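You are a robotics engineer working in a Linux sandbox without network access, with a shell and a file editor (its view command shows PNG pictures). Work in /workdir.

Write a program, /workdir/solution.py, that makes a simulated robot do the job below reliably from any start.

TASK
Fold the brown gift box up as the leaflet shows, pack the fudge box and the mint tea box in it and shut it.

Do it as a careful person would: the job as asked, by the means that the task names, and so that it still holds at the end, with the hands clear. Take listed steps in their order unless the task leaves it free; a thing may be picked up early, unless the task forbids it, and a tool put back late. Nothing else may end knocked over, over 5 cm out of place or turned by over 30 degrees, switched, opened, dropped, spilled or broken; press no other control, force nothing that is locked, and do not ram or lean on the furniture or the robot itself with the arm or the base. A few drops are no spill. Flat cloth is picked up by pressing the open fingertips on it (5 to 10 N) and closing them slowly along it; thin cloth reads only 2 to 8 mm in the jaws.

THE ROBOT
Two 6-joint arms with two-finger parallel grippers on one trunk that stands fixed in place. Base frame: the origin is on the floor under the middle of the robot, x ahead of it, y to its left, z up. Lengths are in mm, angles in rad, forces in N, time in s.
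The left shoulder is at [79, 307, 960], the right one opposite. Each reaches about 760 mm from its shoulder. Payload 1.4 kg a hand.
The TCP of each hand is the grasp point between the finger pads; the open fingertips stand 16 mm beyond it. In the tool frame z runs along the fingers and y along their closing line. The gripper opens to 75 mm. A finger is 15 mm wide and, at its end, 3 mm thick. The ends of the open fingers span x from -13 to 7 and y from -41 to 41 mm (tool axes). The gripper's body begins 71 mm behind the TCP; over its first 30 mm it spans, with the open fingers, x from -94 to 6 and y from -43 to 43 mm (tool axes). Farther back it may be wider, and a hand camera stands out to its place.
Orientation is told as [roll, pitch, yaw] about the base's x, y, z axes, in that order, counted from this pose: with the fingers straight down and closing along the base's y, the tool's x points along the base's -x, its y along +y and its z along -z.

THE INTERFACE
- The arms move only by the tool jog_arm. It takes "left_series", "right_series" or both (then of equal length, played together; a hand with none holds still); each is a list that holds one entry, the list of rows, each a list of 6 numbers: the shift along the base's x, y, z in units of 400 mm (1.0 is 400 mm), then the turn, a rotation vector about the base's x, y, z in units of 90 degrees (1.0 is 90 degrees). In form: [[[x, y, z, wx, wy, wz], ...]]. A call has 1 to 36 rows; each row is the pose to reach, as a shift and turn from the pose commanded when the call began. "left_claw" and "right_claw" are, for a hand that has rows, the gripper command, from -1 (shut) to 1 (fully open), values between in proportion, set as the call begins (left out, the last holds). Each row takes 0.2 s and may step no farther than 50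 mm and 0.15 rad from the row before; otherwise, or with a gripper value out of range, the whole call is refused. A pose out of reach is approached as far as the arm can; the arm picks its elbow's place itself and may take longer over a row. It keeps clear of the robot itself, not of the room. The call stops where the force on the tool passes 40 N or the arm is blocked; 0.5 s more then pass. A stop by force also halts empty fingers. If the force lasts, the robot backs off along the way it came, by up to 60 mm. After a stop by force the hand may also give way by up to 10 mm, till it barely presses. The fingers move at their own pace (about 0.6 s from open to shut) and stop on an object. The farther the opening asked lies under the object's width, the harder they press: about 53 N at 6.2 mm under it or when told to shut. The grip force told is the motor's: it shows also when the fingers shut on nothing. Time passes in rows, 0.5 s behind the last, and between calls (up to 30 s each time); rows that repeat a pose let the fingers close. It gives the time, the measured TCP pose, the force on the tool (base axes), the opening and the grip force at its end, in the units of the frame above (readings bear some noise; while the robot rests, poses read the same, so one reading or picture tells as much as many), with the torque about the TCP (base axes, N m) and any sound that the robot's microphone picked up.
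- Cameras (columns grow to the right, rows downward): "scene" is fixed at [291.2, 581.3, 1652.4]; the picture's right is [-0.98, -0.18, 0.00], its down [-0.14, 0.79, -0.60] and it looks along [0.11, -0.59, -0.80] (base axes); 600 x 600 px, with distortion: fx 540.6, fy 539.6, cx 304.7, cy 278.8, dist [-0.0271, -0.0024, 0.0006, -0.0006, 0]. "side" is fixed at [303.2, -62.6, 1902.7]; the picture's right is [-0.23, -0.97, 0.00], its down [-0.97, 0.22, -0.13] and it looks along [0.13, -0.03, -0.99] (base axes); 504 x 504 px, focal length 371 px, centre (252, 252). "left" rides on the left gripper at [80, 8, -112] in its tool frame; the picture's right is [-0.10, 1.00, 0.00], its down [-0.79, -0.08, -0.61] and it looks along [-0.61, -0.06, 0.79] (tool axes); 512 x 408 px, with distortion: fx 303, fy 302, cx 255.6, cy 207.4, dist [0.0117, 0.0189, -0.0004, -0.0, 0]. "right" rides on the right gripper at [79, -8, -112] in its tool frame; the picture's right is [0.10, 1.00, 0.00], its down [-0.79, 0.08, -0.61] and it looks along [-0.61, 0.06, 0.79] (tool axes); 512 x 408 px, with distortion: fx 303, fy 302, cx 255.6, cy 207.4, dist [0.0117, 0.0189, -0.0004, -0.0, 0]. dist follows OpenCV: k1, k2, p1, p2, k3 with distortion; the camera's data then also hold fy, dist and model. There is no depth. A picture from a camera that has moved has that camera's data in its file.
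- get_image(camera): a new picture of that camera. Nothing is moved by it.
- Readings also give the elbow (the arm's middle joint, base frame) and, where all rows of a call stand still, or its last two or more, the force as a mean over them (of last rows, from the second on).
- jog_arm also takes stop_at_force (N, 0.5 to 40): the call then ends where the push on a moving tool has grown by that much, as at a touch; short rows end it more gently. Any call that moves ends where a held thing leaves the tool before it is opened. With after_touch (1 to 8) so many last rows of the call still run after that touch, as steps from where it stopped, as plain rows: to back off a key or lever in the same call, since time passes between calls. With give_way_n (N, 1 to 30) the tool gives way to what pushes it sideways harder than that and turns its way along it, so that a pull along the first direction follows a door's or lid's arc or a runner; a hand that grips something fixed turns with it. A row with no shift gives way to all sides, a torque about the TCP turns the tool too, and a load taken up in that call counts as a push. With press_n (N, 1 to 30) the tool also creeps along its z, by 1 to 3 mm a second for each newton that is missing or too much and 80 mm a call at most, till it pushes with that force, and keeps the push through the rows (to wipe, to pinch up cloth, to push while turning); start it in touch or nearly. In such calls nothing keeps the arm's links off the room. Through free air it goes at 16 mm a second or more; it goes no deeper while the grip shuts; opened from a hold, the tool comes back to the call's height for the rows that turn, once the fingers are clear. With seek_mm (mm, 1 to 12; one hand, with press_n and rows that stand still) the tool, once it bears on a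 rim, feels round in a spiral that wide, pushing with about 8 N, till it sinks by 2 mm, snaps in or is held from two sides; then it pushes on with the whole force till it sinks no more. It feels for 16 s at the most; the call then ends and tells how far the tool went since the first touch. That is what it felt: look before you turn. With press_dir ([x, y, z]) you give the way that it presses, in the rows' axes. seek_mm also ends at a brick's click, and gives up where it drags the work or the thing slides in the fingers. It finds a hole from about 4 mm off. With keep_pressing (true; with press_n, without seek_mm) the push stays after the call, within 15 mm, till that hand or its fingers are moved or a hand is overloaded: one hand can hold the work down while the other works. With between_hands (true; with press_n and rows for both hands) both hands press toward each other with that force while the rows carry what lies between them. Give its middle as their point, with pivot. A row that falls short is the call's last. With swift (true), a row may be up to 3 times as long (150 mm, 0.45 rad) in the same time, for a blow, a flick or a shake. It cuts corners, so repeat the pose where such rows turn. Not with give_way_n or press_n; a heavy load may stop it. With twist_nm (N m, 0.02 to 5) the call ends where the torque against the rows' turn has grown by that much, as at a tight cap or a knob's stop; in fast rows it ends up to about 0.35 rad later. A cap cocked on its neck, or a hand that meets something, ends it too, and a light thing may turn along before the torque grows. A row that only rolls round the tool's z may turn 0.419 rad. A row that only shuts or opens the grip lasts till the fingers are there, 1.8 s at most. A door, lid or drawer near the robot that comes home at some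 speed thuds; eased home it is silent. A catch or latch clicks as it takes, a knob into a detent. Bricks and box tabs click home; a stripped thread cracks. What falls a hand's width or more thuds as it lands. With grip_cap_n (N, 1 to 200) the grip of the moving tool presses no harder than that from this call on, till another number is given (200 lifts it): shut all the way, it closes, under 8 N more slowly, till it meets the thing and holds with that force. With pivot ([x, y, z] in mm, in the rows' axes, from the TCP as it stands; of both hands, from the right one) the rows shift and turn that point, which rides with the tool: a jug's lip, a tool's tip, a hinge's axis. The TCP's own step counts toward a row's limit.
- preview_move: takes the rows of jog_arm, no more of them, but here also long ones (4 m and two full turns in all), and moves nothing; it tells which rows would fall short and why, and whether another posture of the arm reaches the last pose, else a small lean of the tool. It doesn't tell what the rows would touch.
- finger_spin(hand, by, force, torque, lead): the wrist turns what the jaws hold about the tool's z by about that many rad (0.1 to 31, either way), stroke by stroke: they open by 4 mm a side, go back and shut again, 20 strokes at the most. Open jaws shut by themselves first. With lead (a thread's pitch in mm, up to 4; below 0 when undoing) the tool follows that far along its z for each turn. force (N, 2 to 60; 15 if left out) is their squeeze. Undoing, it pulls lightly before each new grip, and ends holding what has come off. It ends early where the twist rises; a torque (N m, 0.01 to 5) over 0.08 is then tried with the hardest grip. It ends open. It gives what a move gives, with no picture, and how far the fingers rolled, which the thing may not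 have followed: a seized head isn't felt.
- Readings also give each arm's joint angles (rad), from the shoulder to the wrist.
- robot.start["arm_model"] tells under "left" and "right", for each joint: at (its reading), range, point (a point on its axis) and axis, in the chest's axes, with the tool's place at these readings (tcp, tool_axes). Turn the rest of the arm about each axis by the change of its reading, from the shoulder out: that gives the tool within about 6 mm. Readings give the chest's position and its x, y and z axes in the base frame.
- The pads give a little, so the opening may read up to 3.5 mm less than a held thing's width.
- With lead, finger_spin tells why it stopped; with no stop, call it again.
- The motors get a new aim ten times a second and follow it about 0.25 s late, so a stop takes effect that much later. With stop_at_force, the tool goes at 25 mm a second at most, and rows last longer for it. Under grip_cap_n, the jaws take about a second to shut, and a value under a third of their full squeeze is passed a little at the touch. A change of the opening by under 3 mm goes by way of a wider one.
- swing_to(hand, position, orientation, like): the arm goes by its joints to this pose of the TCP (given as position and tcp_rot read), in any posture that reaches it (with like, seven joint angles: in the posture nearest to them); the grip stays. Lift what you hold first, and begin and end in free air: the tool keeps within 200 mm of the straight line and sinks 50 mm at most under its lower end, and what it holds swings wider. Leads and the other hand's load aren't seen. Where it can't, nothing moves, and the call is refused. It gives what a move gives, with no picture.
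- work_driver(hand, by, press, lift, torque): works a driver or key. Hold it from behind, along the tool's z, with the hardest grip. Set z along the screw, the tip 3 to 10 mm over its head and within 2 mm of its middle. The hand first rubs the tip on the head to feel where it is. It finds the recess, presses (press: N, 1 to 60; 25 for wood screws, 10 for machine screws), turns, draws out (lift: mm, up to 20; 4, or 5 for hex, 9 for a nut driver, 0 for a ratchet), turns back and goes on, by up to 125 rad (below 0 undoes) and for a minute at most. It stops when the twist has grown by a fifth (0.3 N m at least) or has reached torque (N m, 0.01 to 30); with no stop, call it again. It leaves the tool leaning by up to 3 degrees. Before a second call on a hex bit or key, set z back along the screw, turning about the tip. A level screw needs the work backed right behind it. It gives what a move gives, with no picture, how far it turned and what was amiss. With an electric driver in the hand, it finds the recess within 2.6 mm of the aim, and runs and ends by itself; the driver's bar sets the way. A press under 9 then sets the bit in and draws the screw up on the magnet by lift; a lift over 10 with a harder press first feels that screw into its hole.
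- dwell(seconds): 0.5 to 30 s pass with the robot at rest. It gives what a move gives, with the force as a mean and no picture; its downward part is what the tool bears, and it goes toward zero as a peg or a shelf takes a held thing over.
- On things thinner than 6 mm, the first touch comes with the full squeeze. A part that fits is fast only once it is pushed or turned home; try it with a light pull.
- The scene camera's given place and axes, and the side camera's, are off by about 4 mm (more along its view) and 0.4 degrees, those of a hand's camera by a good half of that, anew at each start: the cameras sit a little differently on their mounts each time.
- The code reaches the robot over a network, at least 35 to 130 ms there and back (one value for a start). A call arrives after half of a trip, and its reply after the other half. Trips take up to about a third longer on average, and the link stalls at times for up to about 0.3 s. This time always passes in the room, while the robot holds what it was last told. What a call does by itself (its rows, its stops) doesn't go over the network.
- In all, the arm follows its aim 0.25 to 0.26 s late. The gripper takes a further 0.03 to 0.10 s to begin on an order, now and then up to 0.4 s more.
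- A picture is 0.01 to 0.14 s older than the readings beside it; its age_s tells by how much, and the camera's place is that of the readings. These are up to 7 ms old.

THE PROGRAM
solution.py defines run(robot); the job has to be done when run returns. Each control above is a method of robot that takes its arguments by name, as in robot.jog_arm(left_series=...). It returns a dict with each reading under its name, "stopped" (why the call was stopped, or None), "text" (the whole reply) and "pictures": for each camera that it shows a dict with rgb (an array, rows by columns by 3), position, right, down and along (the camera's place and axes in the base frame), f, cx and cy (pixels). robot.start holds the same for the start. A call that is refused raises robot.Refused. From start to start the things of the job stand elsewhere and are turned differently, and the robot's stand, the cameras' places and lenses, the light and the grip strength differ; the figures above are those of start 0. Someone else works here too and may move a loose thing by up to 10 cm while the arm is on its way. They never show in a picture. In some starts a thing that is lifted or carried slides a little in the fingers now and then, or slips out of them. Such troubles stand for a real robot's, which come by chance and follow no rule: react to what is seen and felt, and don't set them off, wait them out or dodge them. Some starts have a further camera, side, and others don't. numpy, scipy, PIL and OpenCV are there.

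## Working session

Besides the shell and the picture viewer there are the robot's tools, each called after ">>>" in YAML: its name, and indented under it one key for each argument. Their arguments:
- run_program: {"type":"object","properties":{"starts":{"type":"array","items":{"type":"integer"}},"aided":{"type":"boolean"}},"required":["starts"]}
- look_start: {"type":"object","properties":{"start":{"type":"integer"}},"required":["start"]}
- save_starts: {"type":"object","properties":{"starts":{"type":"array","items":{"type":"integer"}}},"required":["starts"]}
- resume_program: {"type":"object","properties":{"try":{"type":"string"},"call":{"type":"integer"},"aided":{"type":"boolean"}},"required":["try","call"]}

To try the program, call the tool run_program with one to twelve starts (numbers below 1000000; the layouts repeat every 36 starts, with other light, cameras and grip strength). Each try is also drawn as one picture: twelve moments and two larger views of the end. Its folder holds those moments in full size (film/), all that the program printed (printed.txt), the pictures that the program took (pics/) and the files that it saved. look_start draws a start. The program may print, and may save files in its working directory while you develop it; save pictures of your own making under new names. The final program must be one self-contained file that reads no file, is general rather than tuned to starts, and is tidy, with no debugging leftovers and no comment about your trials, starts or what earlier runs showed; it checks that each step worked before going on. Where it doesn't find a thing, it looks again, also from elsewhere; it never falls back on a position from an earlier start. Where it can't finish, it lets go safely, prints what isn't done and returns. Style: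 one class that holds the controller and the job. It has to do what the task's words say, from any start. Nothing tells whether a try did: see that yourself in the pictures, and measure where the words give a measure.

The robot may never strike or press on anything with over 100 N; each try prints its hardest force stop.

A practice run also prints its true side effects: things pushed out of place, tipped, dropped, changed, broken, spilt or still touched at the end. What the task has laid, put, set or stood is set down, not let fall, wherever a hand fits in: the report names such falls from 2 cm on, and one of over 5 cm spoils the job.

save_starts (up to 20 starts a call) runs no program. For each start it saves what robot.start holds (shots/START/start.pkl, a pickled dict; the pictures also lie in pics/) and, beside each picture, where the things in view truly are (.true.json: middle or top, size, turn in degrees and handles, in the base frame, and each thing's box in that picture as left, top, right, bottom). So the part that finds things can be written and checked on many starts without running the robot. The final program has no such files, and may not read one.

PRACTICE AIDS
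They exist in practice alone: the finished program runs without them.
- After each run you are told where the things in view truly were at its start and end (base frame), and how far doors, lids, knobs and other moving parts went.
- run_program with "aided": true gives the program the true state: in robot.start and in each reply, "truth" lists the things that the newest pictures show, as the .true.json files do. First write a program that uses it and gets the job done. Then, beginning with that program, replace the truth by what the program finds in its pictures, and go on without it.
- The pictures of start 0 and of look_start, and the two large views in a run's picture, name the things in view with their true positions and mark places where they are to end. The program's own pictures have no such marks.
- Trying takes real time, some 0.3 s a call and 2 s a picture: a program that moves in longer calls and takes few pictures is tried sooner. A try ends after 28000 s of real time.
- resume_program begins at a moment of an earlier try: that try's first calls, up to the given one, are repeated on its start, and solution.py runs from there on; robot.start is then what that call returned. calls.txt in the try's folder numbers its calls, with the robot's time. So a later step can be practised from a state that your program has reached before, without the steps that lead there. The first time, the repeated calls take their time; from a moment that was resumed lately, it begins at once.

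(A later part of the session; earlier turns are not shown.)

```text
truly, at the end (base frame, mm): brown gift box middle [393.0, 8.0, 741.0], turned -93.0 degrees; brown gift box left wall top middle [398.0, 108.0, 807.0], turned to 78.2 degrees (shut 90.0, open 0.0); brown gift box right wall top middle [389.0, -92.0, 807.0], turned to 78.6 degrees (shut 90.0, open 0.0); brown gift box left front ear middle [359.0, 110.0, 776.0], turned to 89.6 degrees (shut 90.0, open 0.0); brown gift box left outer wall middle [398.0, 112.0, 774.0], turned to 89.7 degrees (shut 90.0, open 0.0); brown gift box right outer wall middle [389.0, -95.0, 774.0], turned to 89.7 degrees (shut 90.0, open 0.0); brown gift box left inner wall middle [398.0, 105.0, 776.0], turned to 101.0 degrees (shut 90.0, open 0.0); brown gift box right front ear middle [350.0, -90.0, 776.0], turned to 89.6 degrees (shut 90.0, open 0.0); brown gift box right inner wall middle [389.0, -88.0, 776.0], turned to 100.6 degrees (shut 90.0, open 0.0); brown gift box right lid wing middle [389.0, -83.0, 780.0], turned to 90.9 degrees (shut 90.0, open 0.0); box leaflet middle [712.0, -351.0, 873.0], turned -99.0 degrees; brown gift box lid middle [394.0, 8.0, 804.0], turned to 90.9 degrees (shut 90.0, open 0.0); brown gift box tuck flap middle [332.0, 11.0, 773.0], turned to 88.5 degrees (shut 90.0, open 0.0); brown gift box front wall middle [326.0, 11.0, 774.0], turned to 83.9 degrees (shut 90.0, open 0.0); brown gift box back wall middle [457.0, 5.0, 774.0], turned to 91.2 degrees (shut 90.0, open 0.0)
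truly, parts that move: brown gift box right front ear turns from 90 (shut) to 0 (open) degrees: -0 at the start, -22.9 to 161.4 on the way, 89.6 at the end; brown gift box front wall turns from 90 (shut) to 0 (open) degrees: 0 at the start, 0 to 144.7 on the way, 83.9 at the end; brown gift box right outer wall turns from 90 (shut) to 0 (open) degrees: 0 at the start, -0.2 to 91 on the way, 89.7 at the end; brown gift box right wall top turns from 90 (shut) to 0 (open) degrees: 0 at the start, -0.2 to 80.4 on the way, 78.6 at the end; brown gift box right inner wall turns from 90 (shut) to 0 (open) degrees: 0 at the start, 0 to 127.1 on the way, 100.6 at the end; brown gift box right back ear turns from 90 (shut) to 0 (open) degrees: 0 at the start, -12.8 to 149.8 on the way, 89.6 at the end; brown gift box left front ear turns from 90 (shut) to 0 (open) degrees: -0 at the start, -22.9 to 159.2 on the way, 89.6 at the end; brown gift box back wall turns from 90 (shut) to 0 (open) degrees: -0 at the start, -0.1 to 145 on the way, 91.2 at the end
The gift box is packed and shut.

start 120: the program ran to its end; ended at 866 s after 560 calls; force stops 0; side effects: none; picture: runs/099_start120/film.png
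truly, at the start (base frame, mm): brown gift box middle [292.0, -34.0, 741.0], turned -85.0 degrees; fudge box middle [377.0, 242.0, 750.0], turned 133.0 degrees; brown gift box inside top [296.0, -33.0, 743.0], turned -85.0 degrees; mint tea box middle [356.0, -399.0, 750.0], turned -122.0 degrees; brown gift box right wall top middle [307.0, -205.0, 741.0], turned to 0.0 degrees (shut 90.0, open 0.0); brown gift box right inner wall middle [310.0, -240.0, 741.0], turned to 0.0 degrees (shut 90.0, open 0.0); brown gift box right outer wall middle [304.0, -169.0, 741.0], turned to 0.0 degrees (shut 90.0, open 0.0); brown gift box right back ear middle [398.0, -154.0, 741.0], turned to 0.0 degrees (shut 90.0, open 0.0); brown gift box left outer wall middle [281.0, 102.0, 741.0], turned to 0.0 degrees (shut 90.0, open 0.0); brown gift box left wall top middle [277.0, 138.0, 741.0], turned to 0.0 degrees (shut 90.0, open 0.0); brown gift box right front ear middle [208.0, -170.0, 741.0], turned to -0.0 degrees (shut 90.0, open 0.0); brown gift box left back ear middle [376.0, 103.0, 741.0], turned to 0.0 degrees (shut 90.0, open 0.0); brown gift box left inner wall middle [275.0, 173.0, 741.0], turned to 0.0 degrees (shut 90.0, open 0.0); brown gift box left front ear middle [186.0, 87.0, 741.0], turned to -0.0 degrees (shut 90.0, open 0.0); brown gift box right lid wing middle [494.0, -133.0, 741.0], turned to 0.0 degrees (shut 90.0, open 0.0); brown gift box back wall middle [388.0, -25.0, 741.0], turned to -0.0 degrees (shut 90.0, open 0.0)
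truly, at the end (base frame, mm): brown gift box middle [397.0, -3.0, 741.0], turned -97.0 degrees; brown gift box right wall top middle [384.0, -102.0, 807.0], turned to 80.7 degrees (shut 90.0, open 0.0); brown gift box left wall top middle [409.0, 96.0, 807.0], turned to 79.2 degrees (shut 90.0, open 0.0); brown gift box right outer wall middle [384.0, -106.0, 774.0], turned to 89.6 degrees (shut 90.0, open 0.0); brown gift box right inner wall middle [385.0, -99.0, 776.0], turned to 98.6 degrees (shut 90.0, open 0.0); brown gift box left outer wall middle [410.0, 100.0, 774.0], turned to 89.7 degrees (shut 90.0, open 0.0); box leaflet middle [650.0, -433.0, 873.0], turned -96.0 degrees; brown gift box left inner wall middle [409.0, 93.0, 776.0], turned to 100.0 degrees (shut 90.0, open 0.0); brown gift box lid middle [397.0, -3.0, 804.0], turned to 90.9 degrees (shut 90.0, open 0.0); brown gift box front wall middle [332.0, 5.0, 774.0], turned to 87.3 degrees (shut 90.0, open 0.0); brown gift box tuck flap middle [336.0, 5.0, 773.0], turned to 88.6 degrees (shut 90.0, open 0.0); brown gift box back wall middle [460.0, -11.0, 774.0], turned to 91.2 degrees (shut 90.0, open 0.0)
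truly, parts that move: brown gift box right wall top turns from 90 (shut) to 0 (open) degrees: 0 at the start, -0.5 to 82.6 on the way, 80.7 at the end; brown gift box right inner wall turns from 90 (shut) to 0 (open) degrees: 0 at the start, 0 to 134.9 on the way, 98.6 at the end; brown gift box right outer wall turns from 90 (shut) to 0 (open) degrees: 0 at the start, -0.1 to 90.9 on the way, 89.6 at the end; brown gift box right back ear turns from 90 (shut) to 0 (open) degrees: 0 at the start, -7.7 to 144.4 on the way, 89.6 at the end; brown gift box left outer wall turns from 90 (shut) to 0 (open) degrees: 0 at the start, -0.2 to 90.5 on the way, 89.7 at the end; brown gift box left wall top turns from 90 (shut) to 0 (open) degrees: 0 at the start, -0.3 to 81 on the way, 79.2 at the end; brown gift box right front ear turns from 90 (shut) to 0 (open) degrees: -0 at the start, -25.8 to 163.5 on the way, 89.6 at the end; brown gift box left back ear turns from 90 (shut) to 0 (open) degrees: 0 at the start, -16.1 to 142 on the way, 89.6 at the end
The gift box is packed and shut.

start 124: the program ran to its end; ended at 791 s after 544 calls; force stops 0; side effects: none; picture: runs/099_start124/film.png
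truly, at the start (base frame, mm): brown gift box middle [409.0, 46.0, 741.0], turned -66.0 degrees; fudge box middle [410.0, 310.0, 750.0], turned 143.0 degrees; brown gift box inside top [413.0, 48.0, 743.0], turned -66.0 degrees; mint tea box middle [272.0, -233.0, 750.0], turned -98.0 degrees; brown gift box front wall middle [321.0, 6.0, 741.0], turned to 0.0 degrees (shut 90.0, open 0.0); brown gift box right front ear middle [375.0, -111.0, 741.0], turned to -0.0 degrees (shut 90.0, open 0.0); brown gift box left wall top middle [338.0, 202.0, 741.0], turned to 0.0 degrees (shut 90.0, open 0.0); brown gift box left inner wall middle [323.0, 235.0, 741.0], turned to 0.0 degrees (shut 90.0, open 0.0); brown gift box left outer wall middle [353.0, 170.0, 741.0], turned to 0.0 degrees (shut 90.0, open 0.0); brown gift box left front ear middle [269.0, 124.0, 741.0], turned to -0.0 degrees (shut 90.0, open 0.0); brown gift box left back ear middle [442.0, 202.0, 741.0], turned to 0.0 degrees (shut 90.0, open 0.0); brown gift box right outer wall middle [465.0, -78.0, 741.0], turned to 0.0 degrees (shut 90.0, open 0.0); brown gift box right wall top middle [480.0, -111.0, 741.0], turned to 0.0 degrees (shut 90.0, open 0.0); brown gift box left lid wing middle [536.0, 231.0, 741.0], turned to 0.0 degrees (shut 90.0, open 0.0); brown gift box back wall middle [497.0, 86.0, 741.0], turned to -0.0 degrees (shut 90.0, open 0.0); brown gift box right inner wall middle [495.0, -143.0, 741.0], turned to 0.0 degrees (shut 90.0, open 0.0)
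truly, at the end (base frame, mm): brown gift box middle [401.0, -3.0, 741.0], turned -91.0 degrees; brown gift box right wall top middle [399.0, -104.0, 807.0], turned to 78.1 degrees (shut 90.0, open 0.0); box leaflet middle [644.0, -343.0, 873.0], turned -96.0 degrees; brown gift box left wall top middle [403.0, 97.0, 807.0], turned to 79.2 degrees (shut 90.0, open 0.0); brown gift box right outer wall middle [399.0, -107.0, 774.0], turned to 89.7 degrees (shut 90.0, open 0.0); brown gift box right inner wall middle [399.0, -100.0, 776.0], turned to 101.2 degrees (shut 90.0, open 0.0); brown gift box left outer wall middle [404.0, 100.0, 774.0], turned to 89.7 degrees (shut 90.0, open 0.0); brown gift box left inner wall middle [403.0, 93.0, 776.0], turned to 100.0 degrees (shut 90.0, open 0.0); brown gift box left lid wing middle [403.0, 86.0, 780.0], turned to 95.1 degrees (shut 90.0, open 0.0); brown gift box lid middle [401.0, -3.0, 804.0], turned to 90.9 degrees (shut 90.0, open 0.0); brown gift box front wall middle [336.0, -2.0, 774.0], turned to 88.3 degrees (shut 90.0, open 0.0); brown gift box tuck flap middle [340.0, -2.0, 773.0], turned to 88.7 degrees (shut 90.0, open 0.0); brown gift box back wall middle [465.0, -5.0, 774.0], turned to 91.2 degrees (shut 90.0, open 0.0)
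truly, parts that move: brown gift box front wall turns from 90 (shut) to 0 (open) degrees: 0 at the start, 0 to 145.5 on the way, 88.3 at the end; brown gift box right front ear turns from 90 (shut) to 0 (open) degrees: -0 at the start, -24.9 to 158.5 on the way, 89.6 at the end; brown gift box left wall top turns from 90 (shut) to 0 (open) degrees: 0 at the start, 0 to 81.3 on the way, 79.2 at the end; brown gift box left inner wall turns from 90 (shut) to 0 (open) degrees: 0 at the start, 0 to 131.4 on the way, 100 at the end; brown gift box left outer wall turns from 90 (shut) to 0 (open) degrees: 0 at the start, -0.2 to 90.5 on the way, 89.7 at the end; brown gift box left front ear turns from 90 (shut) to 0 (open) degrees: -0 at the start, -24.9 to 159.9 on the way, 89.6 at the end; brown gift box left back ear turns from 90 (shut) to 0 (open) degrees: 0 at the start, -16.1 to 145.5 on the way, 89.6 at the end; brown gift box right outer wall turns from 90 (shut) to 0 (open) degrees: 0 at the start, -0.1 to 90.6 on the way, 89.7 at the end
The gift box is packed and shut.

start 129: the program ran to its end; ended at 869 s after 581 calls; force stops 0; side effects: none; picture: runs/099_start129/film.png
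truly, at the start (base frame, mm): brown gift box middle [328.0, 11.0, 741.0], turned -106.0 degrees; fudge box middle [410.0, 326.0, 750.0], turned 150.0 degrees; brown gift box inside top [332.0, 10.0, 743.0], turned -106.0 degrees; mint tea box middle [344.0, -316.0, 750.0], turned -92.0 degrees; brown gift box right outer wall middle [290.0, -120.0, 741.0], turned to 0.0 degrees (shut 90.0, open 0.0); brown gift box right wall top middle [280.0, -154.0, 741.0], turned to 0.0 degrees (shut 90.0, open 0.0); brown gift box right back ear middle [384.0, -139.0, 741.0], turned to 0.0 degrees (shut 90.0, open 0.0); brown gift box right inner wall middle [270.0, -188.0, 741.0], turned to 0.0 degrees (shut 90.0, open 0.0); brown gift box right front ear middle [201.0, -86.0, 741.0], turned to -0.0 degrees (shut 90.0, open 0.0); brown gift box back wall middle [421.0, -16.0, 741.0], turned to -0.0 degrees (shut 90.0, open 0.0); brown gift box front wall middle [236.0, 38.0, 741.0], turned to 0.0 degrees (shut 90.0, open 0.0); brown gift box right lid wing middle [481.0, -155.0, 741.0], turned to 0.0 degrees (shut 90.0, open 0.0); brown gift box lid middle [512.0, -43.0, 741.0], turned to -0.0 degrees (shut 90.0, open 0.0); brown gift box left outer wall middle [366.0, 141.0, 741.0], turned to 0.0 degrees (shut 90.0, open 0.0); brown gift box left back ear middle [455.0, 108.0, 741.0], turned to 0.0 degrees (shut 90.0, open 0.0); brown gift box left front ear middle [272.0, 161.0, 741.0], turned to -0.0 degrees (shut 90.0, open 0.0)
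truly, at the end (base frame, mm): brown gift box middle [420.0, -1.0, 741.0], turned -91.0 degrees; brown gift box left wall top middle [422.0, 99.0, 807.0], turned to 81.4 degrees (shut 90.0, open 0.0); brown gift box right wall top middle [418.0, -101.0, 807.0], turned to 78.6 degrees (shut 90.0, open 0.0); box leaflet middle [651.0, -406.0, 873.0], turned -95.0 degrees; brown gift box left outer wall middle [422.0, 102.0, 774.0], turned to 89.6 degrees (shut 90.0, open 0.0); brown gift box right outer wall middle [418.0, -104.0, 774.0], turned to 89.7 degrees (shut 90.0, open 0.0); brown gift box right front ear middle [381.0, -100.0, 774.0], turned to 89.6 degrees (shut 90.0, open 0.0); brown gift box left inner wall middle [422.0, 95.0, 776.0], turned to 97.9 degrees (shut 90.0, open 0.0); brown gift box right inner wall middle [418.0, -97.0, 776.0], turned to 100.6 degrees (shut 90.0, open 0.0); brown gift box left lid wing middle [422.0, 88.0, 780.0], turned to 97.9 degrees (shut 90.0, open 0.0); brown gift box lid middle [420.0, -1.0, 804.0], turned to 90.9 degrees (shut 90.0, open 0.0); brown gift box front wall middle [354.0, 0.0, 774.0], turned to 86.8 degrees (shut 90.0, open 0.0); brown gift box tuck flap middle [359.0, 0.0, 773.0], turned to 88.6 degrees (shut 90.0, open 0.0); brown gift box back wall middle [484.0, -2.0, 774.0], turned to 91.2 degrees (shut 90.0, open 0.0)
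truly, parts that move: brown gift box right outer wall turns from 90 (shut) to 0 (open) degrees: 0 at the start, -0.2 to 90.6 on the way, 89.7 at the end; brown gift box right wall top turns from 90 (shut) to 0 (open) degrees: 0 at the start, -0.4 to 81 on the way, 78.6 at the end; brown gift box right back ear turns from 90 (shut) to 0 (open) degrees: 0 at the start, -13.1 to 153.7 on the way, 89.6 at the end; brown gift box right inner wall turns from 90 (shut) to 0 (open) degrees: 0 at the start, -0.1 to 130.6 on the way, 100.6 at the end; brown gift box right front ear turns from 90 (shut) to 0 (open) degrees: -0 at the start, -27.7 to 154.6 on the way, 89.6 at the end; brown gift box back wall turns from 90 (shut) to 0 (open) degrees: -0 at the start, -0 to 145 on the way, 91.2 at the end; brown gift box front wall turns from 90 (shut) to 0 (open) degrees: 0 at the start, 0 to 146.4 on the way, 86.8 at the end; brown gift box right lid wing turns from 90 (shut) to 0 (open) degrees: 0 at the start, 0 to 165.5 on the way, 96.9 at the end
The gift box is packed and shut.

start 136: the program ran to its end; ended at 937 s after 615 calls; force stops 0; side effects: none; picture: runs/099_start136/film.png
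truly, at the start (base frame, mm): brown gift box middle [356.0, 68.0, 741.0], turned -175.0 degrees; fudge box middle [451.0, 451.0, 750.0], turned 36.0 degrees; brown gift box inside top [356.0, 64.0, 743.0], turned -175.0 degrees; mint tea box middle [250.0, -340.0, 750.0], turned -45.0 degrees; brown gift box right lid wing middle [258.0, -135.0, 741.0], turned to 0.0 degrees (shut 90.0, open 0.0); brown gift box right back ear middle [237.0, -39.0, 741.0], turned to 0.0 degrees (shut 90.0, open 0.0); brown gift box lid middle [374.0, -123.0, 741.0], turned to 0.0 degrees (shut 90.0, open 0.0); brown gift box back wall middle [365.0, -28.0, 741.0], turned to -0.0 degrees (shut 90.0, open 0.0); brown gift box front wall middle [347.0, 164.0, 741.0], turned to 0.0 degrees (shut 90.0, open 0.0); brown gift box tuck flap middle [383.0, -213.0, 741.0], turned to -0.0 degrees (shut 90.0, open 0.0); brown gift box right outer wall middle [221.0, 55.0, 741.0], turned to -0.0 degrees (shut 90.0, open 0.0); brown gift box right front ear middle [219.0, 151.0, 741.0], turned to -0.0 degrees (shut 90.0, open 0.0); brown gift box right wall top middle [185.0, 52.0, 741.0], turned to 0.0 degrees (shut 90.0, open 0.0); brown gift box right inner wall middle [150.0, 49.0, 741.0], turned to 0.0 degrees (shut 90.0, open 0.0); brown gift box left front ear middle [475.0, 175.0, 741.0], turned to -0.0 degrees (shut 90.0, open 0.0); brown gift box left lid wing middle [490.0, -113.0, 741.0], turned to 0.0 degrees (shut 90.0, open 0.0)
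truly, at the end (base frame, mm): brown gift box middle [404.0, -3.0, 741.0], turned -92.0 degrees; brown gift box right wall top middle [402.0, -103.0, 807.0], turned to 78.8 degrees (shut 90.0, open 0.0); brown gift box left wall top middle [407.0, 97.0, 807.0], turned to 79.9 degrees (shut 90.0, open 0.0); brown gift box right outer wall middle [402.0, -107.0, 774.0], turned to 89.7 degrees (shut 90.0, open 0.0); brown gift box right inner wall middle [402.0, -100.0, 776.0], turned to 100.4 degrees (shut 90.0, open 0.0); brown gift box left outer wall middle [407.0, 100.0, 774.0], turned to 89.7 degrees (shut 90.0, open 0.0); brown gift box left inner wall middle [407.0, 93.0, 776.0], turned to 99.3 degrees (shut 90.0, open 0.0); brown gift box left lid wing middle [407.0, 85.0, 780.0], turned to 98.2 degrees (shut 90.0, open 0.0); box leaflet middle [647.0, -208.0, 873.0], turned -97.0 degrees; brown gift box lid middle [405.0, -3.0, 804.0], turned to 90.9 degrees (shut 90.0, open 0.0); brown gift box tuck flap middle [343.0, -2.0, 773.0], turned to 88.6 degrees (shut 90.0, open 0.0); brown gift box front wall middle [339.0, -1.0, 774.0], turned to 87.1 degrees (shut 90.0, open 0.0); brown gift box back wall middle [468.0, -5.0, 774.0], turned to 91.2 degrees (shut 90.0, open 0.0)
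truly, parts that move: brown gift box right lid wing turns from 90 (shut) to 0 (open) degrees: 0 at the start, -4.4 to 166.5 on the way, 97.5 at the end; brown gift box right back ear turns from 90 (shut) to 0 (open) degrees: 0 at the start, -18.7 to 152.4 on the way, 89.5 at the end; brown gift box lid turns from 90 (shut) to 0 (open) degrees: 0 at the start, -2.3 to 91 on the way, 90.9 at the end; brown gift box back wall turns from 90 (shut) to 0 (open) degrees: -0 at the start, -0.1 to 144.2 on the way, 91.2 at the end; brown gift box front wall turns from 90 (shut) to 0 (open) degrees: 0 at the start, -0.2 to 143.8 on the way, 87.1 at the end; brown gift box tuck flap turns from 90 (shut) to 0 (open) degrees: -0 at the start, -2.8 to 115.3 on the way, 88.6 at the end; brown gift box right outer wall turns from 90 (shut) to 0 (open) degrees: -0 at the start, -0.2 to 90.9 on the way, 89.7 at the end; brown gift box right front ear turns from 90 (shut) to 0 (open) degrees: -0 at the start, -20.2 to 160.4 on the way, 89.6 at the end
The gift box is packed and shut.
```

View /workdir/runs/099_start117/film.png

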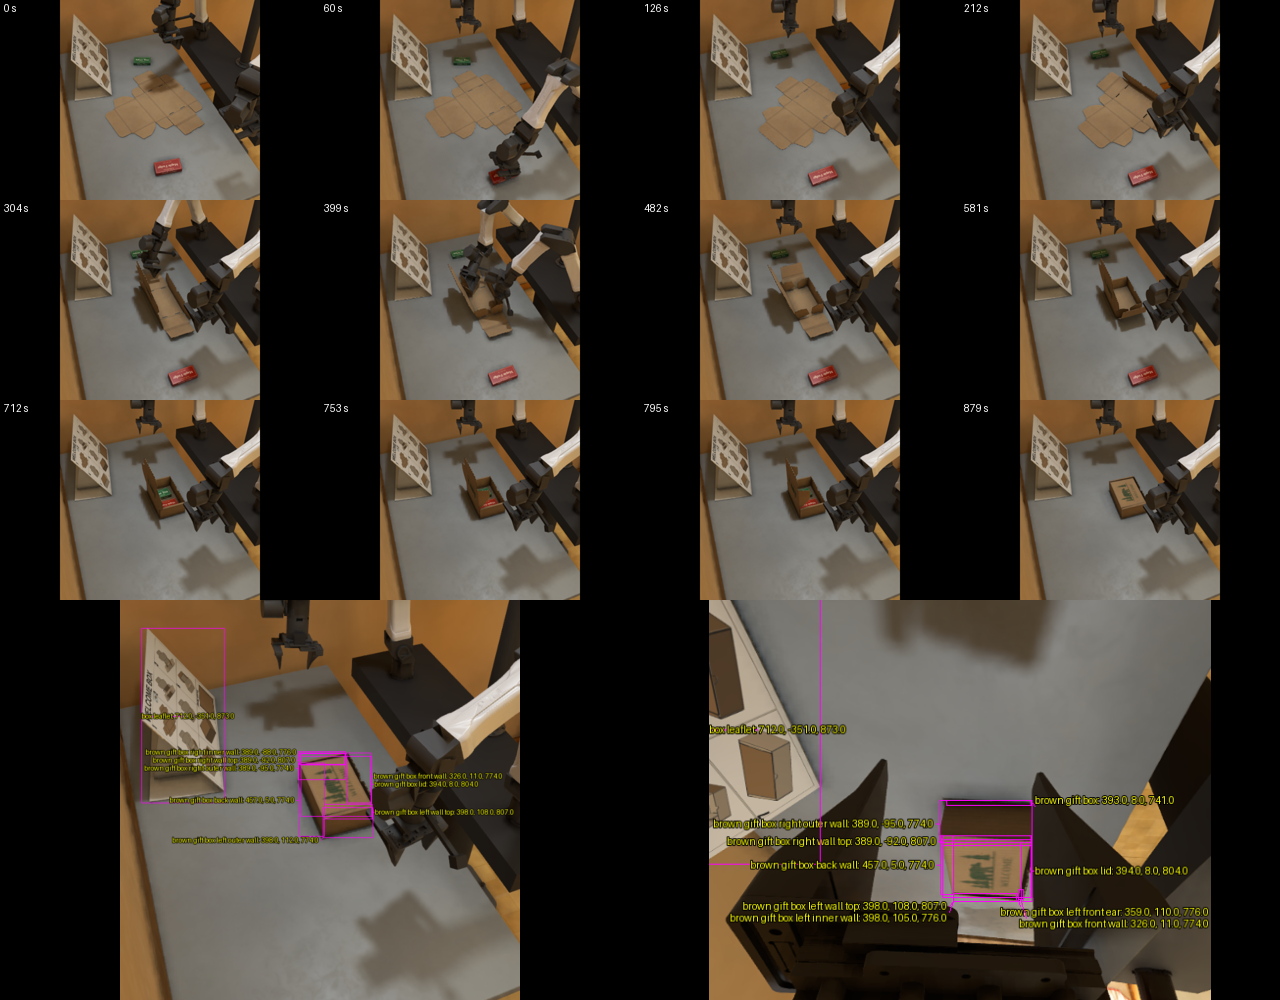

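```bash
cd /workdir && for d in runs/099_*; do echo $d $(ls $d | tr '\n' ' ') $(ls $d/pics | wc -l); cat $d/printed.txt; done; ls runs/099_start117/pics | grep png | tail -50 | tr '\n' ' '
```

```text
runs/099_start109 calls.txt film film.png pics printed.txt solution.py 396
The gift box is packed and shut.
runs/099_start110 calls.txt film film.png pics printed.txt solution.py 396
The gift box is packed and shut.
runs/099_start112 calls.txt film film.png pics printed.txt solution.py 404
The gift box is packed and shut.
runs/099_start114 calls.txt film film.png pics printed.txt solution.py 396
The gift box is packed and shut.
runs/099_start116 calls.txt film film.png pics printed.txt solution.py 386
The gift box is packed and shut.
runs/099_start117 calls.txt film film.png pics printed.txt solution.py 408
The gift box is packed and shut.
runs/099_start120 calls.txt film film.png pics printed.txt solution.py 388
The gift box is packed and shut.
runs/099_start124 calls.txt film film.png pics printed.txt solution.py 376
The gift box is packed and shut.
runs/099_start129 calls.txt film film.png pics printed.txt solution.py 404
The gift box is packed and shut.
runs/099_start136 calls.txt film film.png pics printed.txt solution.py 424
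The gift box is packed and shut.
428_left.png 429_right.png 430_scene.png 431_side.png 433_left.png 434_right.png 435_scene.png 436_side.png 466_left.png 467_right.png 468_scene.png 469_side.png 473_left.png 478_left.png 484_left.png 486_left.png 487_right.png 488_scene.png 489_side.png 493_right.png 498_right.png 504_right.png 506_left.png 507_right.png 508_scene.png 509_side.png 521_left.png 522_right.png 523_scene.png 524_side.png 543_left.png 544_right.png 545_scene.png 546_side.png 548_left.png 549_right.png 550_scene.png 551_side.png 569_left.png 570_right.png 572_scene.png 573_side.png 575_left.png 576_right.png 577_scene.png 578_side.png 623_left.png 624_right.png 625_scene.png 626_side.png 
```

```bash
cd /workdir && cat src/h_job.py src/f_pack.py
```

```text
    # ------------------------------------------------------------------ the steps of the job

    def survey(self, *hinges):
        """Parks both hands and finds the box again, wherever it has got to. Gives the pictures."""
        self.park()
        self.renew_command()
        if min(map(self.gap, HANDS)) < OPEN - 5:
            self.grip(dict.fromkeys(HANDS, OPEN), rows=2)
        box, angles = self.box, dict(self.angles)
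        for place, wide in ((None, False), (None, True), (SURVEY[0], True), (SURVEY[1], True)):
            if place:
                self.hover(place)
            self.box, self.angles, views = box, dict(angles), self.look_at_table()
            if self.measure(*hinges, views=views, wide=wide) > 0.25:
                return views
        self.box, self.angles = box, angles
        raise RuntimeError('the gift box is not to be seen')

    def confirm(self, undone, least=-0.45):
        """Checks that these hinges are folded, and no longer at the angles named."""
        views = self.survey()
        failed = {name: angle for name, angle in undone.items() if self.shows(views, name, angle) < least}
        if failed:
            self.angles.update(failed)
            raise RuntimeError(f'not folded: {", ".join(failed)}')

    def measure_lid(self):
        """Measures the angles of the lid and of its tuck flap from above both sides."""
        self.survey('lid')
        self.hover((self.box[0] + 50, 130, 360, 45, 30, -90), self.box[1])
        self.measure('lid', 'tuck flap')
        self.hover(PARK, self.box[1])

    def stands_at(self, place):
        return (np.abs(self.box - place) < (14, 20, 6)).all()

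    def place_box(self, hand, place):
        """Finds the box, and slides it by its front wall if it stands far from this place."""
        self.survey()
        if not self.stands_at(place):
            self.hold_front_wall(hand, place)
            self.let_go(hand)
            self.survey()

    def plan_slide(self):
        """The poses by which the blank gets past the leaflet to where both hands reach its front and back walls."""
        def clash(box):
            return (self.footprint(self.panels(box), 0) & leaflet).sum()

        def cost(way):
            return sum(np.linalg.norm(b - a) + sum(map(clash, np.linspace(a, b, 7)[1:]))
                       for a, b in zip([self.box] + way, way))

        leaflet = self.footprint(self.leaflet_faces()[:1], 15)
        goal = min(FIRST_PLACES, key=clash)
        ways = [[goal]]
        if abs(goal[2] - self.box[2]) > 50:
            ways += [[vec(x, y, self.box[2]), vec(x, y, goal[2]), goal] for x in (290, 320) for y in range(20, 201, 45)]
        way = min(ways, key=cost)
        return [pose for a, b in zip([self.box] + way, way)
                for pose in np.linspace(a, b, int(abs(b[2] - a[2]) / 45) + 2)[1:]]

    def free_spot(self, hand, name, area):
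        """The place nearest to a small box that is outside this area, on the table and easy to reach."""
        def cost(spot):
            outline = self.footprint([self.item_corners(name, spot)[[0, 2, 6, 4]]], 12)
            room = min(15, *(self.room(hand, self.grasp_pose(hand, spot, 30, back)) for back in (0, 70)))
            return 5 * (outline & area).sum() - 20 * room + np.linalg.norm(spot[:2] - self.items[name][:2]) / 5

        area = area | ~self.footprint([self.rectangle(*self.table)], 0)
        return min((vec(x, SIDE[hand] * y, 0) for x in (380, 420, 460, 500) for y in range(305, 506, 20)), key=cost)

    def make_room(self, way, views):
        """Lays the small boxes aside if the blank or the hands will pass where they lie."""
        poses = [pose for a, b in zip([self.box] + way, way) for pose in np.linspace(a, b, 5)]
        area = self.footprint([self.rectangle(*low) for low in LOW_WAYS]
                              + [panel for pose in poses for panel in self.panels(pose)], 12)
        for hand, name in zip(HANDS, ITEMS):
            for _ in range(4):
                self.find_item(name, views)
                if not (self.footprint([self.item_corners(name, self.items[name])[[0, 2, 6, 4]]], 0) & area).any():
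                    break
                spot = self.free_spot(hand, name, area)
                if np.linalg.norm(spot[:2] - self.items[name][:2]) < 15:
                    break
                self.store(hand, name, spot)
                views = self.survey()

    def lay_blank(self):
        for _ in range(4):
            views = self.survey()
            way = self.plan_slide()
            self.make_room(way, views)
            miss = self.box - way[-1]
            too_near = miss[0] + 1.8 * miss[2] < -15  # the right hand must fit between the trunk and the front wall
            if (np.abs(miss) < (12, 20, 5)).all() and not too_near:
                return
            self.drag(way[0])
            for pose in way[1:]:
                self.survey()
                self.drag(pose)
        raise RuntimeError('the blank did not get to its place')

    def stand_front_wall(self):
        self.angles['floor'] = 0
        self.lay_blank()
        if self.angles['front wall'] < 15:
            self.move({'left': self.at('left', (-95, -65, 80), tool(18, 0, -90))})
            self.pinch_up('left', (-64, -65), (-128.7, -65), tool(18, 0, -90))
            self.angles['front wall'] = 20
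        if self.angles['back wall'] < 10:
            self.pinch_up('left', (64, 121), (125, 121), tool(0, 0, -90))
            self.angles['back wall'] = 15
        self.fold_front_wall()
        self.confirm({'front wall': 10})

    def stand_back_wall(self):
        self.angles['floor'] = ROCKED
        self.survey()
        self.fold_back_wall()
        self.confirm({'back wall': 30})

    def start_side(self, hand):
        """Bends an inner wall up a little, so that a finger gets under it later."""
        self.place_box(OTHER[hand], SIDES_PLACE + (3, 0, 0))
        self.move({hand: self.at(hand, (0, 205, 90), tool(0, 25, 0))})
        self.pinch_up(hand, (0, 175), (0, 238), tool(0, 25, 0), 48)
        self.angles[hand + ' inner wall'] = 20

    def fold_ears(self, hand):
        self.survey()
        self.hold_front_wall(OTHER[hand], SIDES_PLACE)
        for wall in ('back', 'front'):
            if self.angles[f'{hand} {wall} ear'] < 45:
                self.fold_ear(hand, wall)
        self.angles['back wall'] = 70
        self.let_go(OTHER[hand])
        self.confirm({f'{hand} {wall} ear': 0 for wall in ('back', 'front')})

    def stand_side(self, hand):
        self.survey()
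        self.hold_front_wall(OTHER[hand], SIDES_PLACE)
        self.clicks = 0
        self.raise_side(hand)
        self.let_go(OTHER[hand])
        self.confirm({hand + ' outer wall': 10})

    def lock_side(self, hand):
        """Rolls a side wall over its ears and clicks it home. For the first side the back wall is held upright."""
        other = OTHER[hand]
        if self.angles[other + ' inner wall'] < 90:
            self.place_box(other, SIDES_PLACE)
            self.hold_back_ear(other)
        else:
            self.survey()
            self.hold_front_wall(other, SIDES_PLACE + (5, 0, 0))
        self.roll_side(hand)
        self.let_go(other, 35)
        self.park(other)
        self.press_home(hand)

    def pack_item(self, hand, name):
        for _ in range(4):
            self.find_item(name, self.survey())
            grasp = self.choose_grasp(hand, self.items[name], (30,))
            if grasp:
                break
            self.store(hand, name, self.free_spot(hand, name, self.footprint(self.panels(), 120)))
        else:
            raise RuntimeError(f'the {name} cannot be gripped')
        self.pack(hand, name, *grasp)
        corners = self.look_inside(hand, name)
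        if corners is None or corners[:, 0].min() < -58:
            raise RuntimeError(f'the {name} does not lie in its place')

    def turn_wing(self, hand):
        self.place_box(OTHER[hand], LID_PLACE)
        self.hold_lid(OTHER[hand], 5 if self.angles['tuck flap'] > 25 else 11)
        self.fold_wing(hand)
        self.park(hand)
        self.let_go(OTHER[hand])
        self.confirm({hand + ' lid wing': 0})

    def reopen_lid(self):
        """Puts the box back in its place, stands an untucked lid upright and folds its wings in anew."""
        for _ in range(5):
            self.measure_lid()
            if not self.stands_at(LID_PLACE):
                self.shove_box(LID_PLACE)
            elif 7 < self.angles['lid'] < TUCKED:
                self.raise_lid('right')
            else:
                break
        for hand in HANDS if self.angles['lid'] < TUCKED else ():
            self.turn_wing(hand)

    def shut_lid(self):
        if self.angles['tuck flap']:
            self.reopen_lid()
        if self.angles['lid'] < TUCKED:
            self.place_box('left', LID_PLACE)
            self.bend_flap('right')
            self.take_lid('left')
            self.lower_lid('left')
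        self.press_shut('right')
        self.park()
        self.wait(5)
        self.confirm({'lid': 52}, 0.4)

    # ------------------------------------------------------------------ the job

    def steps(self):
        return [
            ('find the gift box', self.calibrate),
            ('lay the blank in reach', self.lay_blank),
            ('fold up the front wall', self.stand_front_wall),
            ('fold up the back wall', self.stand_back_wall),
            *((f'lift the {hand} side', self.start_side, hand) for hand in HANDS),
            *((f'fold in the {hand} ears', self.fold_ears, hand) for hand in HANDS),
            ('fold up the right side', self.stand_side, 'right'),
            ('lock the right side', self.lock_side, 'right'),
            ('fold up the left side', self.stand_side, 'left'),
            ('lock the left side', self.lock_side, 'left'),
            *((f'pack the {name}', self.pack_item, hand, name) for hand, name in zip(HANDS, ITEMS)),
            *((f'fold in the {hand} lid wing', self.turn_wing, hand) for hand in HANDS),
            ('tuck the flap in and shut the lid', self.shut_lid),
        ]

    def withdraw(self):
        """Lets go with both hands and parks them, whatever they were doing."""
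        load, self.load = self.load, None
        if load:
            with suppress(*self.troubles):
                self.put_back(*load)
        for hand in sorted(HANDS, key=lambda hand: -self.arms[hand].push[2]):
            self.arms[hand].bears = np.zeros(3)
            if self.place_of(hand)[1] < 290 or self.place_of(hand)[2] < 150:
                with suppress(*self.troubles):
                    self.let_go(hand, min(self.gap(hand) + 35, OPEN))
                with suppress(*self.troubles):
                    self.park(hand)
        with suppress(*self.troubles):
            self.hover(PARK, self.box[1])
        with suppress(*self.troubles):
            self.renew_command()

    def attempt(self, what, step, *arguments):
        """Tries a step up to five times. Gives whether it worked."""
        for _ in range(5):
            try:
                step(*arguments)
                return True
            except self.troubles as trouble:
                print(f'Trouble in the step "{what}": {trouble}.')
                self.withdraw()
        return False

    def run(self):
        steps = self.steps()
        while steps and self.attempt(*steps[0]):
            steps.pop(0)
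        undone = ', '.join(step[0] for step in steps)
        print(f'Not done: {undone}.' if undone else 'The gift box is packed and shut.')

    # ------------------------------------------------------------------ the small boxes

    def room(self, hand, pose):
        """How much room a hand has in this pose: to the trunk, the wall and the leaflet, and in its joints."""
        q = self.posture(hand, *pose[:2])
        if q is None:
            return -np.inf
        tip, axes, axis, point = self.chain(hand, q)
        balls = np.r_[tip + np.array([(80, 0, -128), (-15, 0, -100), (-70, 0, -90)]) @ axes.T,
                      [point[4] - 40 * axis[4], point[4] + 40 * axis[4]]]
        trunk = np.hypot(np.maximum(balls[:, 0] - 152, 0), balls[:, 2] - np.clip(balls[:, 2], *TRUNK)) - 15
        ahead, left, up = ((balls - (*self.leaflet[:2], TABLE)) @ turn('z', self.leaflet[2])).T
        leaflet = np.hypot(np.maximum(0.47 * up - 0.88 * ahead, 0), np.maximum(left, 0))
        limits = self.arms[hand].limits
        return min((np.min([trunk, leaflet, balls[:, 1] - self.table[2]], axis=0) - (20, 48, 48, 36, 36)).min(),
                   2 * np.degrees(np.minimum(q - limits[:, 0], limits[:, 1] - q).min()) - 12, np.degrees(q[2]) - 48)

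    def meets_body(self, hand, poses):
        """Asks the robot whether an arm would meet its body in these poses, with the elbow folded a little farther."""
        readings = [self.chain(hand, self.posture(hand, *pose[:2]) + np.radians([0, 0, 2, 0, 0, 0])) for pose in poses]
        rows = [self.row(hand, tip - FINGERTIP * axes[:, 2], axes) for tip, axes, _, _ in readings]
        return "robot's body" in self.robot.preview_move(**{hand + '_series': [rows]})['text']

    def grasp_pose(self, hand, place, lean, back=0.0, height=9.0):
        axes = tool(0, lean, 0)
        return self.at(hand, vec(0, 0, height) - back * axes[:, 2], axes, box=place)

    def choose_grasp(self, hand, place, leans):
        """The way round and the lean with most room for gripping a small box across its width, or None."""
        def failures(pose, lean):
            return sum(lean == other and np.abs(pose - where).max() < 25 for where, other in self.grasps_tried)

        def way(grasp):
            return [self.grasp_pose(hand, *grasp, *off) for off in ((70, 45), (70, 9), (0, 9))]

        poses = [vec(*place[:2], yaw) for yaw in (place[2] + 90) % 180 + vec(-270, -90, 90) if abs(yaw) < 115]
        grasps = [(pose, lean) for lean in leans for pose in poses if failures(pose, lean) < 2]
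        rooms = [min(40, *(self.room(hand, pose) for pose in way(grasp))) for grasp in grasps]
        ranked = sorted(zip(rooms, grasps), key=lambda option: -option[0])
        return next((grasp for room, grasp in ranked if room > 0 and not self.meets_body(hand, way(grasp))), None)

    def find_item(self, name, views):
        """Looks for a small box in these pictures, and then with all cameras from one place after another.

        Pictures from afar are coarse: while they agree with the place that is known, that place is kept.
        """
        for spot in [None] + SURVEY + [(450, 330, 230, 0, 25, 0), (330, 330, 230, 0, 0, 45)]:
            if spot:
                self.hover(spot)
                views = [self.look(camera) for camera in (*HANDS, *self.fixed)]
            place = self.spot_item(name, views)
            if place is not None:
                if self.items[name] is None or np.linalg.norm((place - self.items[name])[:2]) > 40:
                    self.items[name] = place
                if spot:
                    self.hover(PARK, self.box[1])
                return
        raise RuntimeError(f'the {name} is not to be seen')

    def in_box(self, points):
        """Points of the base frame in the gift box's frame."""
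        return (points - np.r_[self.box[:2], TABLE]) @ turn('z', self.box[2])

    def is_inside(self, name):
        middle = self.in_box(np.r_[self.items[name][:2], 0])[:2]
        return self.angles['left inner wall'] > 90 and (np.abs(middle) < (64, 100)).all()

    def pick(self, hand, name, place, lean):
        """Looks at a small box from close by, grips it and lifts it a little."""
        self.grasps_tried.append((place, lean))
        floor, gap, lifted = (3, ITEMS[name][1] + 14, 92) if self.is_inside(name) else (0, OPEN, 35)
        self.swing({hand: self.grasp_pose(hand, place, lean, 70, 45 + lifted - 35)}, {hand: gap})
        for _ in range(3):
            self.move({hand: self.grasp_pose(hand, place, lean, 70)}, rest=1)
            before, view = place, self.look(hand)
            place, fit = self.fit_item(name, view, lambda x: self.item_corners(name, x, floor), place, (16, 16, 8))
            self.trace(f'item {place} {fit:.2f}')
            if fit < 0.7:
                self.items[name] = self.spot_item(name, [view])
                raise RuntimeError(f'the {name} is no longer where it was')
            self.items[name] = place
            if np.linalg.norm(place - before) < 15:
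                break
        self.move({hand: [self.grasp_pose(hand, place, lean, back, 9 + floor) for back in (40, 0)]}, step=12, rest=1)
        self.grip({hand: 0}, rows=5, grip_cap_n=30)
        self.trace('gripped')
        self.load = hand, name, place, lean
        self.move({hand: self.grasp_pose(hand, place, lean, 0, lifted)}, step=12)
        self.check_grip(hand, name)

    def grips(self, hand, name):
        return abs(self.gap(hand) - ITEMS[name][1] + 1) < 5

    def check_grip(self, hand, name):
        if not self.grips(hand, name):
            raise RuntimeError(f'the {name} is not in the hand')

    def put_back(self, hand, name, place, lean):
        """Lays a small box that is still in the hand down where it was picked up."""
        if self.grips(hand, name):
            height = 95 if self.place_of(hand)[1] < 200 else 40
            self.lift(hand, max(height - self.place_of(hand)[2], 0))
            self.move({hand: [self.grasp_pose(hand, place, lean, 0, z) for z in (height, 9)]}, step=12, rest=2)

    def in_hand(self, hand, name, axes):
        """How far the middle of a held box's bottom lies from the fingertips, as its near end shows."""
        def corners(x):
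            return view.tip + (CORNERS * ITEMS[name] + (x[0], 0, x[1] - 9)) @ axes @ view.tool.T

        self.check_grip(hand, name)
        view = self.look(hand)
        view.clear[int(self.project(view, view.tip)[0][1]) - 30:] = False
        x, fit = self.fit_item(name, view, corners, np.zeros(2), (6, 4))
        self.trace(f'in hand {x} {fit:.2f}')
        return vec(x[0], 0, x[1]) * (fit > 0.7) - (0, 0, 9)

    def set_down(self, hand, name, lean, frame, spots, floor=0.0):
        """Carries the held box by way of these spots in a frame, lowers it till it bears and lets go."""
        axes = tool(0, lean, 0)
        middle = self.in_hand(hand, name, axes)

        def pose(spot, press=0.0):
            return self.at(hand, spot - middle, axes, press * DOWN, frame)

        goal = vec(*spots[-1][:2], floor)
        self.move({hand: [pose(vec(*spot)) for spot in spots] + [pose(goal + (0, 0, 12))]}, step=12)
        self.check_grip(hand, name)
        self.move({hand: [pose(goal), pose(goal, 3)]}, step=4, rest=1)
        self.trace('down')
        self.load, self.grasps_tried = None, []
        self.grip({hand: ITEMS[name][1] + 9}, grip_cap_n=200)
        self.move({hand: [pose(goal), pose(goal + (-8, 0, 30)), pose(goal + (-25, 0, 100))]}, step=15)

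    def store(self, hand, name, spot):
        """Lays a small box at a spot beside the work, lengthwise ahead."""
        leans = [lean for lean in (30, 15, 0, 45, -15) if self.room(hand, self.grasp_pose(hand, spot, lean)) > 0]
        far = np.linalg.norm(self.items[name][:2] - self.arms[hand].point[1, :2]) > 450
        grasp = self.choose_grasp(hand, self.items[name], leans)
        if grasp:
            self.pick(hand, name, *grasp)
            self.move({hand: self.grasp_pose(hand, spot, grasp[1], 0, 40)}, step=15)
            self.set_down(hand, name, grasp[1], spot, [(0, 0, 25)])
            self.items[name] = spot
        elif far:
            self.turn_near(hand, name)
        else:
            self.slide_item(hand, name, spot)

    def slide_item(self, hand, name, spot):
        """Slides a small box that cannot be gripped where it lies some way toward a spot, under the fingertips."""
        def way(end, axes):
            return [self.touch(hand, (top + end) * mirror + far * heading - back * axes[:, 2], axes, DOWN,
                               down * DOWN + along * heading, box=np.zeros(3)) for far, back, down, along in SLIDING]

        def is_free(poses):
            return min(self.room(hand, pose) for pose in poses) > 0 and not self.meets_body(hand, poses)

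        place, mirror = self.items[name], vec(1, SIDE[hand], 1)
        top, heading = np.r_[place[:2], ITEMS[name][2]], unit(np.r_[spot[:2] - place[:2], 0]) * mirror
        ends = sorted((turn('z', place[2]) @ vec(end, 0, 0) for end in (-32, 32)), key=lambda e: -heading * mirror @ e)
        ways = (way(end, tool(*lean)) for end in ends for lean in ((0, -30), (-25, -25), (0, 0), (-25, 0)))
        poses = next(filter(is_free, ways), None)
        if poses is None:
            raise RuntimeError(f'the {name} lies where the hand cannot get at it')
        self.swing({hand: poses[0]}, {hand: 20})
        self.move({hand: poses[1:]}, step=8)
        self.trace('slid')
        self.items[name] = None

    def turn_near(self, hand, name):
        """Hooks a fingertip behind the near end of a small box that lies too far off, and swings that end closer."""
        x, y, yaw = self.items[name]
        bearing = np.degrees(np.arctan2(*(vec(x, y) - self.arms[hand].point[1, :2])[::-1]))
        slant = (yaw - bearing + 90) % 180 - 90
        pivot = vec(x, y, 0) + turn('z', bearing + slant) @ vec(27, 0, 0)

        def pose(angle, off=0.0, height=4.0):
            point = turn('z', angle) @ vec(-65, -np.sign(slant) * (ITEMS[name][1] / 2 + 3 + off), height) + (24, 0, 0)
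            return self.touch(hand, point * (1, SIDE[hand], 1), tool(0, 50, 0), DOWN, box=(*pivot[:2], bearing))

        reachable = (off for off in range(14, -15, -4) if self.posture(hand, *pose(slant, off + 4, 45)[:2]) is not None)
        off = next(reachable, 0)
        self.swing({hand: pose(slant, off - 40, 90)}, {hand: 0})
        self.move({hand: [pose(slant, off, 45), pose(slant, off)]}, step=10, rest=1)
        self.trace('hooked')
        self.move({hand: [pose(angle) for angle in np.linspace(slant, 0, 7)] + [pose(0, 15), pose(0, 15, 70)]}, step=10)
        self.items[name] = None

    def look_inside(self, hand, name):
        """Where a small box lies in the gift box, in its frame, or None."""
        self.move({hand: self.at(hand, (-10, 25, 135), tool(5, 10, -90))}, gaps={hand: OPEN}, rest=1)
        view = self.look(hand)
        rim = np.array([(u, v, 67) for u in (-61, 61) for v in (-93, 93)])
        view.clear &= self.cover(view, rim @ turn('z', self.box[2]).T + (*self.box[:2], TABLE))
        place = self.spot_item(name, [view])
        if place is None:
            return None
        self.items[name], fit = self.fit_item(name, view, lambda x: self.item_corners(name, x, 3), place, (8, 8, 6))
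        self.trace(f'inside {self.items[name]} {fit:.2f}')
        return self.in_box(self.item_corners(name, self.items[name]))

    def pack(self, hand, name, place, lean):
        """Puts a small box into the gift box on this hand's side, against the back wall."""
        u = 65 - ITEMS[name][0] / 2
        self.pick(hand, name, place, lean)
        way = [(-20, 260, 50)] * (not self.is_inside(name)) + [(-20, 190, 95)]
        self.move({hand: [self.at(hand, spot, tool(0, lean, 0)) for spot in way]}, step=20)
        self.set_down(hand, name, lean, self.box, [(u - 20, 190, 86), (u - 15, 40, 88), (u, 40, 80), (u, 40, 50)], 3)
```

```bash
cd /workdir && cat > tools/mont.py <<'EOF'
import sys,glob,cv2,numpy as np,re,os
run=sys.argv[1]
tiles=[]
for d in sorted(glob.glob(f'runs/{run}_*')):
    pics=sorted(glob.glob(d+'/pics/*.png'),key=lambda p:int(os.path.basename(p).split('_')[0]))
    # last lone right picture = look inside after the tea box
    names=[os.path.basename(p)[:-4].split('_') for p in pics]
    lone=[i for i,(n,c) in enumerate(names) if c=='right' and not (i>0 and names[i-1][1]=='left' and int(names[i-1][0])==int(n)-1)]
    a=cv2.imread(pics[lone[-1]]); a=cv2.resize(a,(300,240))
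    s=[p for p in pics if p.endswith('scene.png')][-1]
    import json
    j=json.load(open(s[:-4]+'.json'))
    b=cv2.imread(s)
    P=np.array([405,0,780])-np.array(j['position']); z=P@j['along']; u=int(j['cx']+j['f']*(P@j['right'])/z); v=int(j['cy']+j['f']*(P@j['down'])/z)
    b=cv2.copyMakeBorder(b,100,100,100,100,0)[v+20:v+180,u:u+200]; b=cv2.resize(b,(300,240),interpolation=cv2.INTER_CUBIC)
    t=np.vstack([a,b]); cv2.putText(t,d.split('start')[1],(5,20),0,0.7,(0,255,255),2); tiles.append(t)
while len(tiles)%(6 if len(tiles)>10 else 5): tiles.append(np.zeros_like(tiles[0]))
n=6 if len(tiles)>10 else 5
cv2.imwrite('v/m.png',np.vstack([np.hstack(tiles[i:i+n]) for i in range(0,len(tiles),n)]))
EOF
cat runs/099_start117/pics/625_scene.json | head -30; python3 tools/mont.py 099
```

```text
{"position": [763.3, 911.1, 1783.3], "right": [-0.9361, 0.3518, 0.0], "down": [0.2486, 0.6615, -0.7075], "along": [-0.2489, -0.6623, -0.7067], "f": 827.7, "cx": 304.7, "cy": 278.8, "fy": 826.1, "dist": [-0.0271, -0.0024, 0.0006, -0.0006, 0], "model": "radial", "age_s": 0.109}
```

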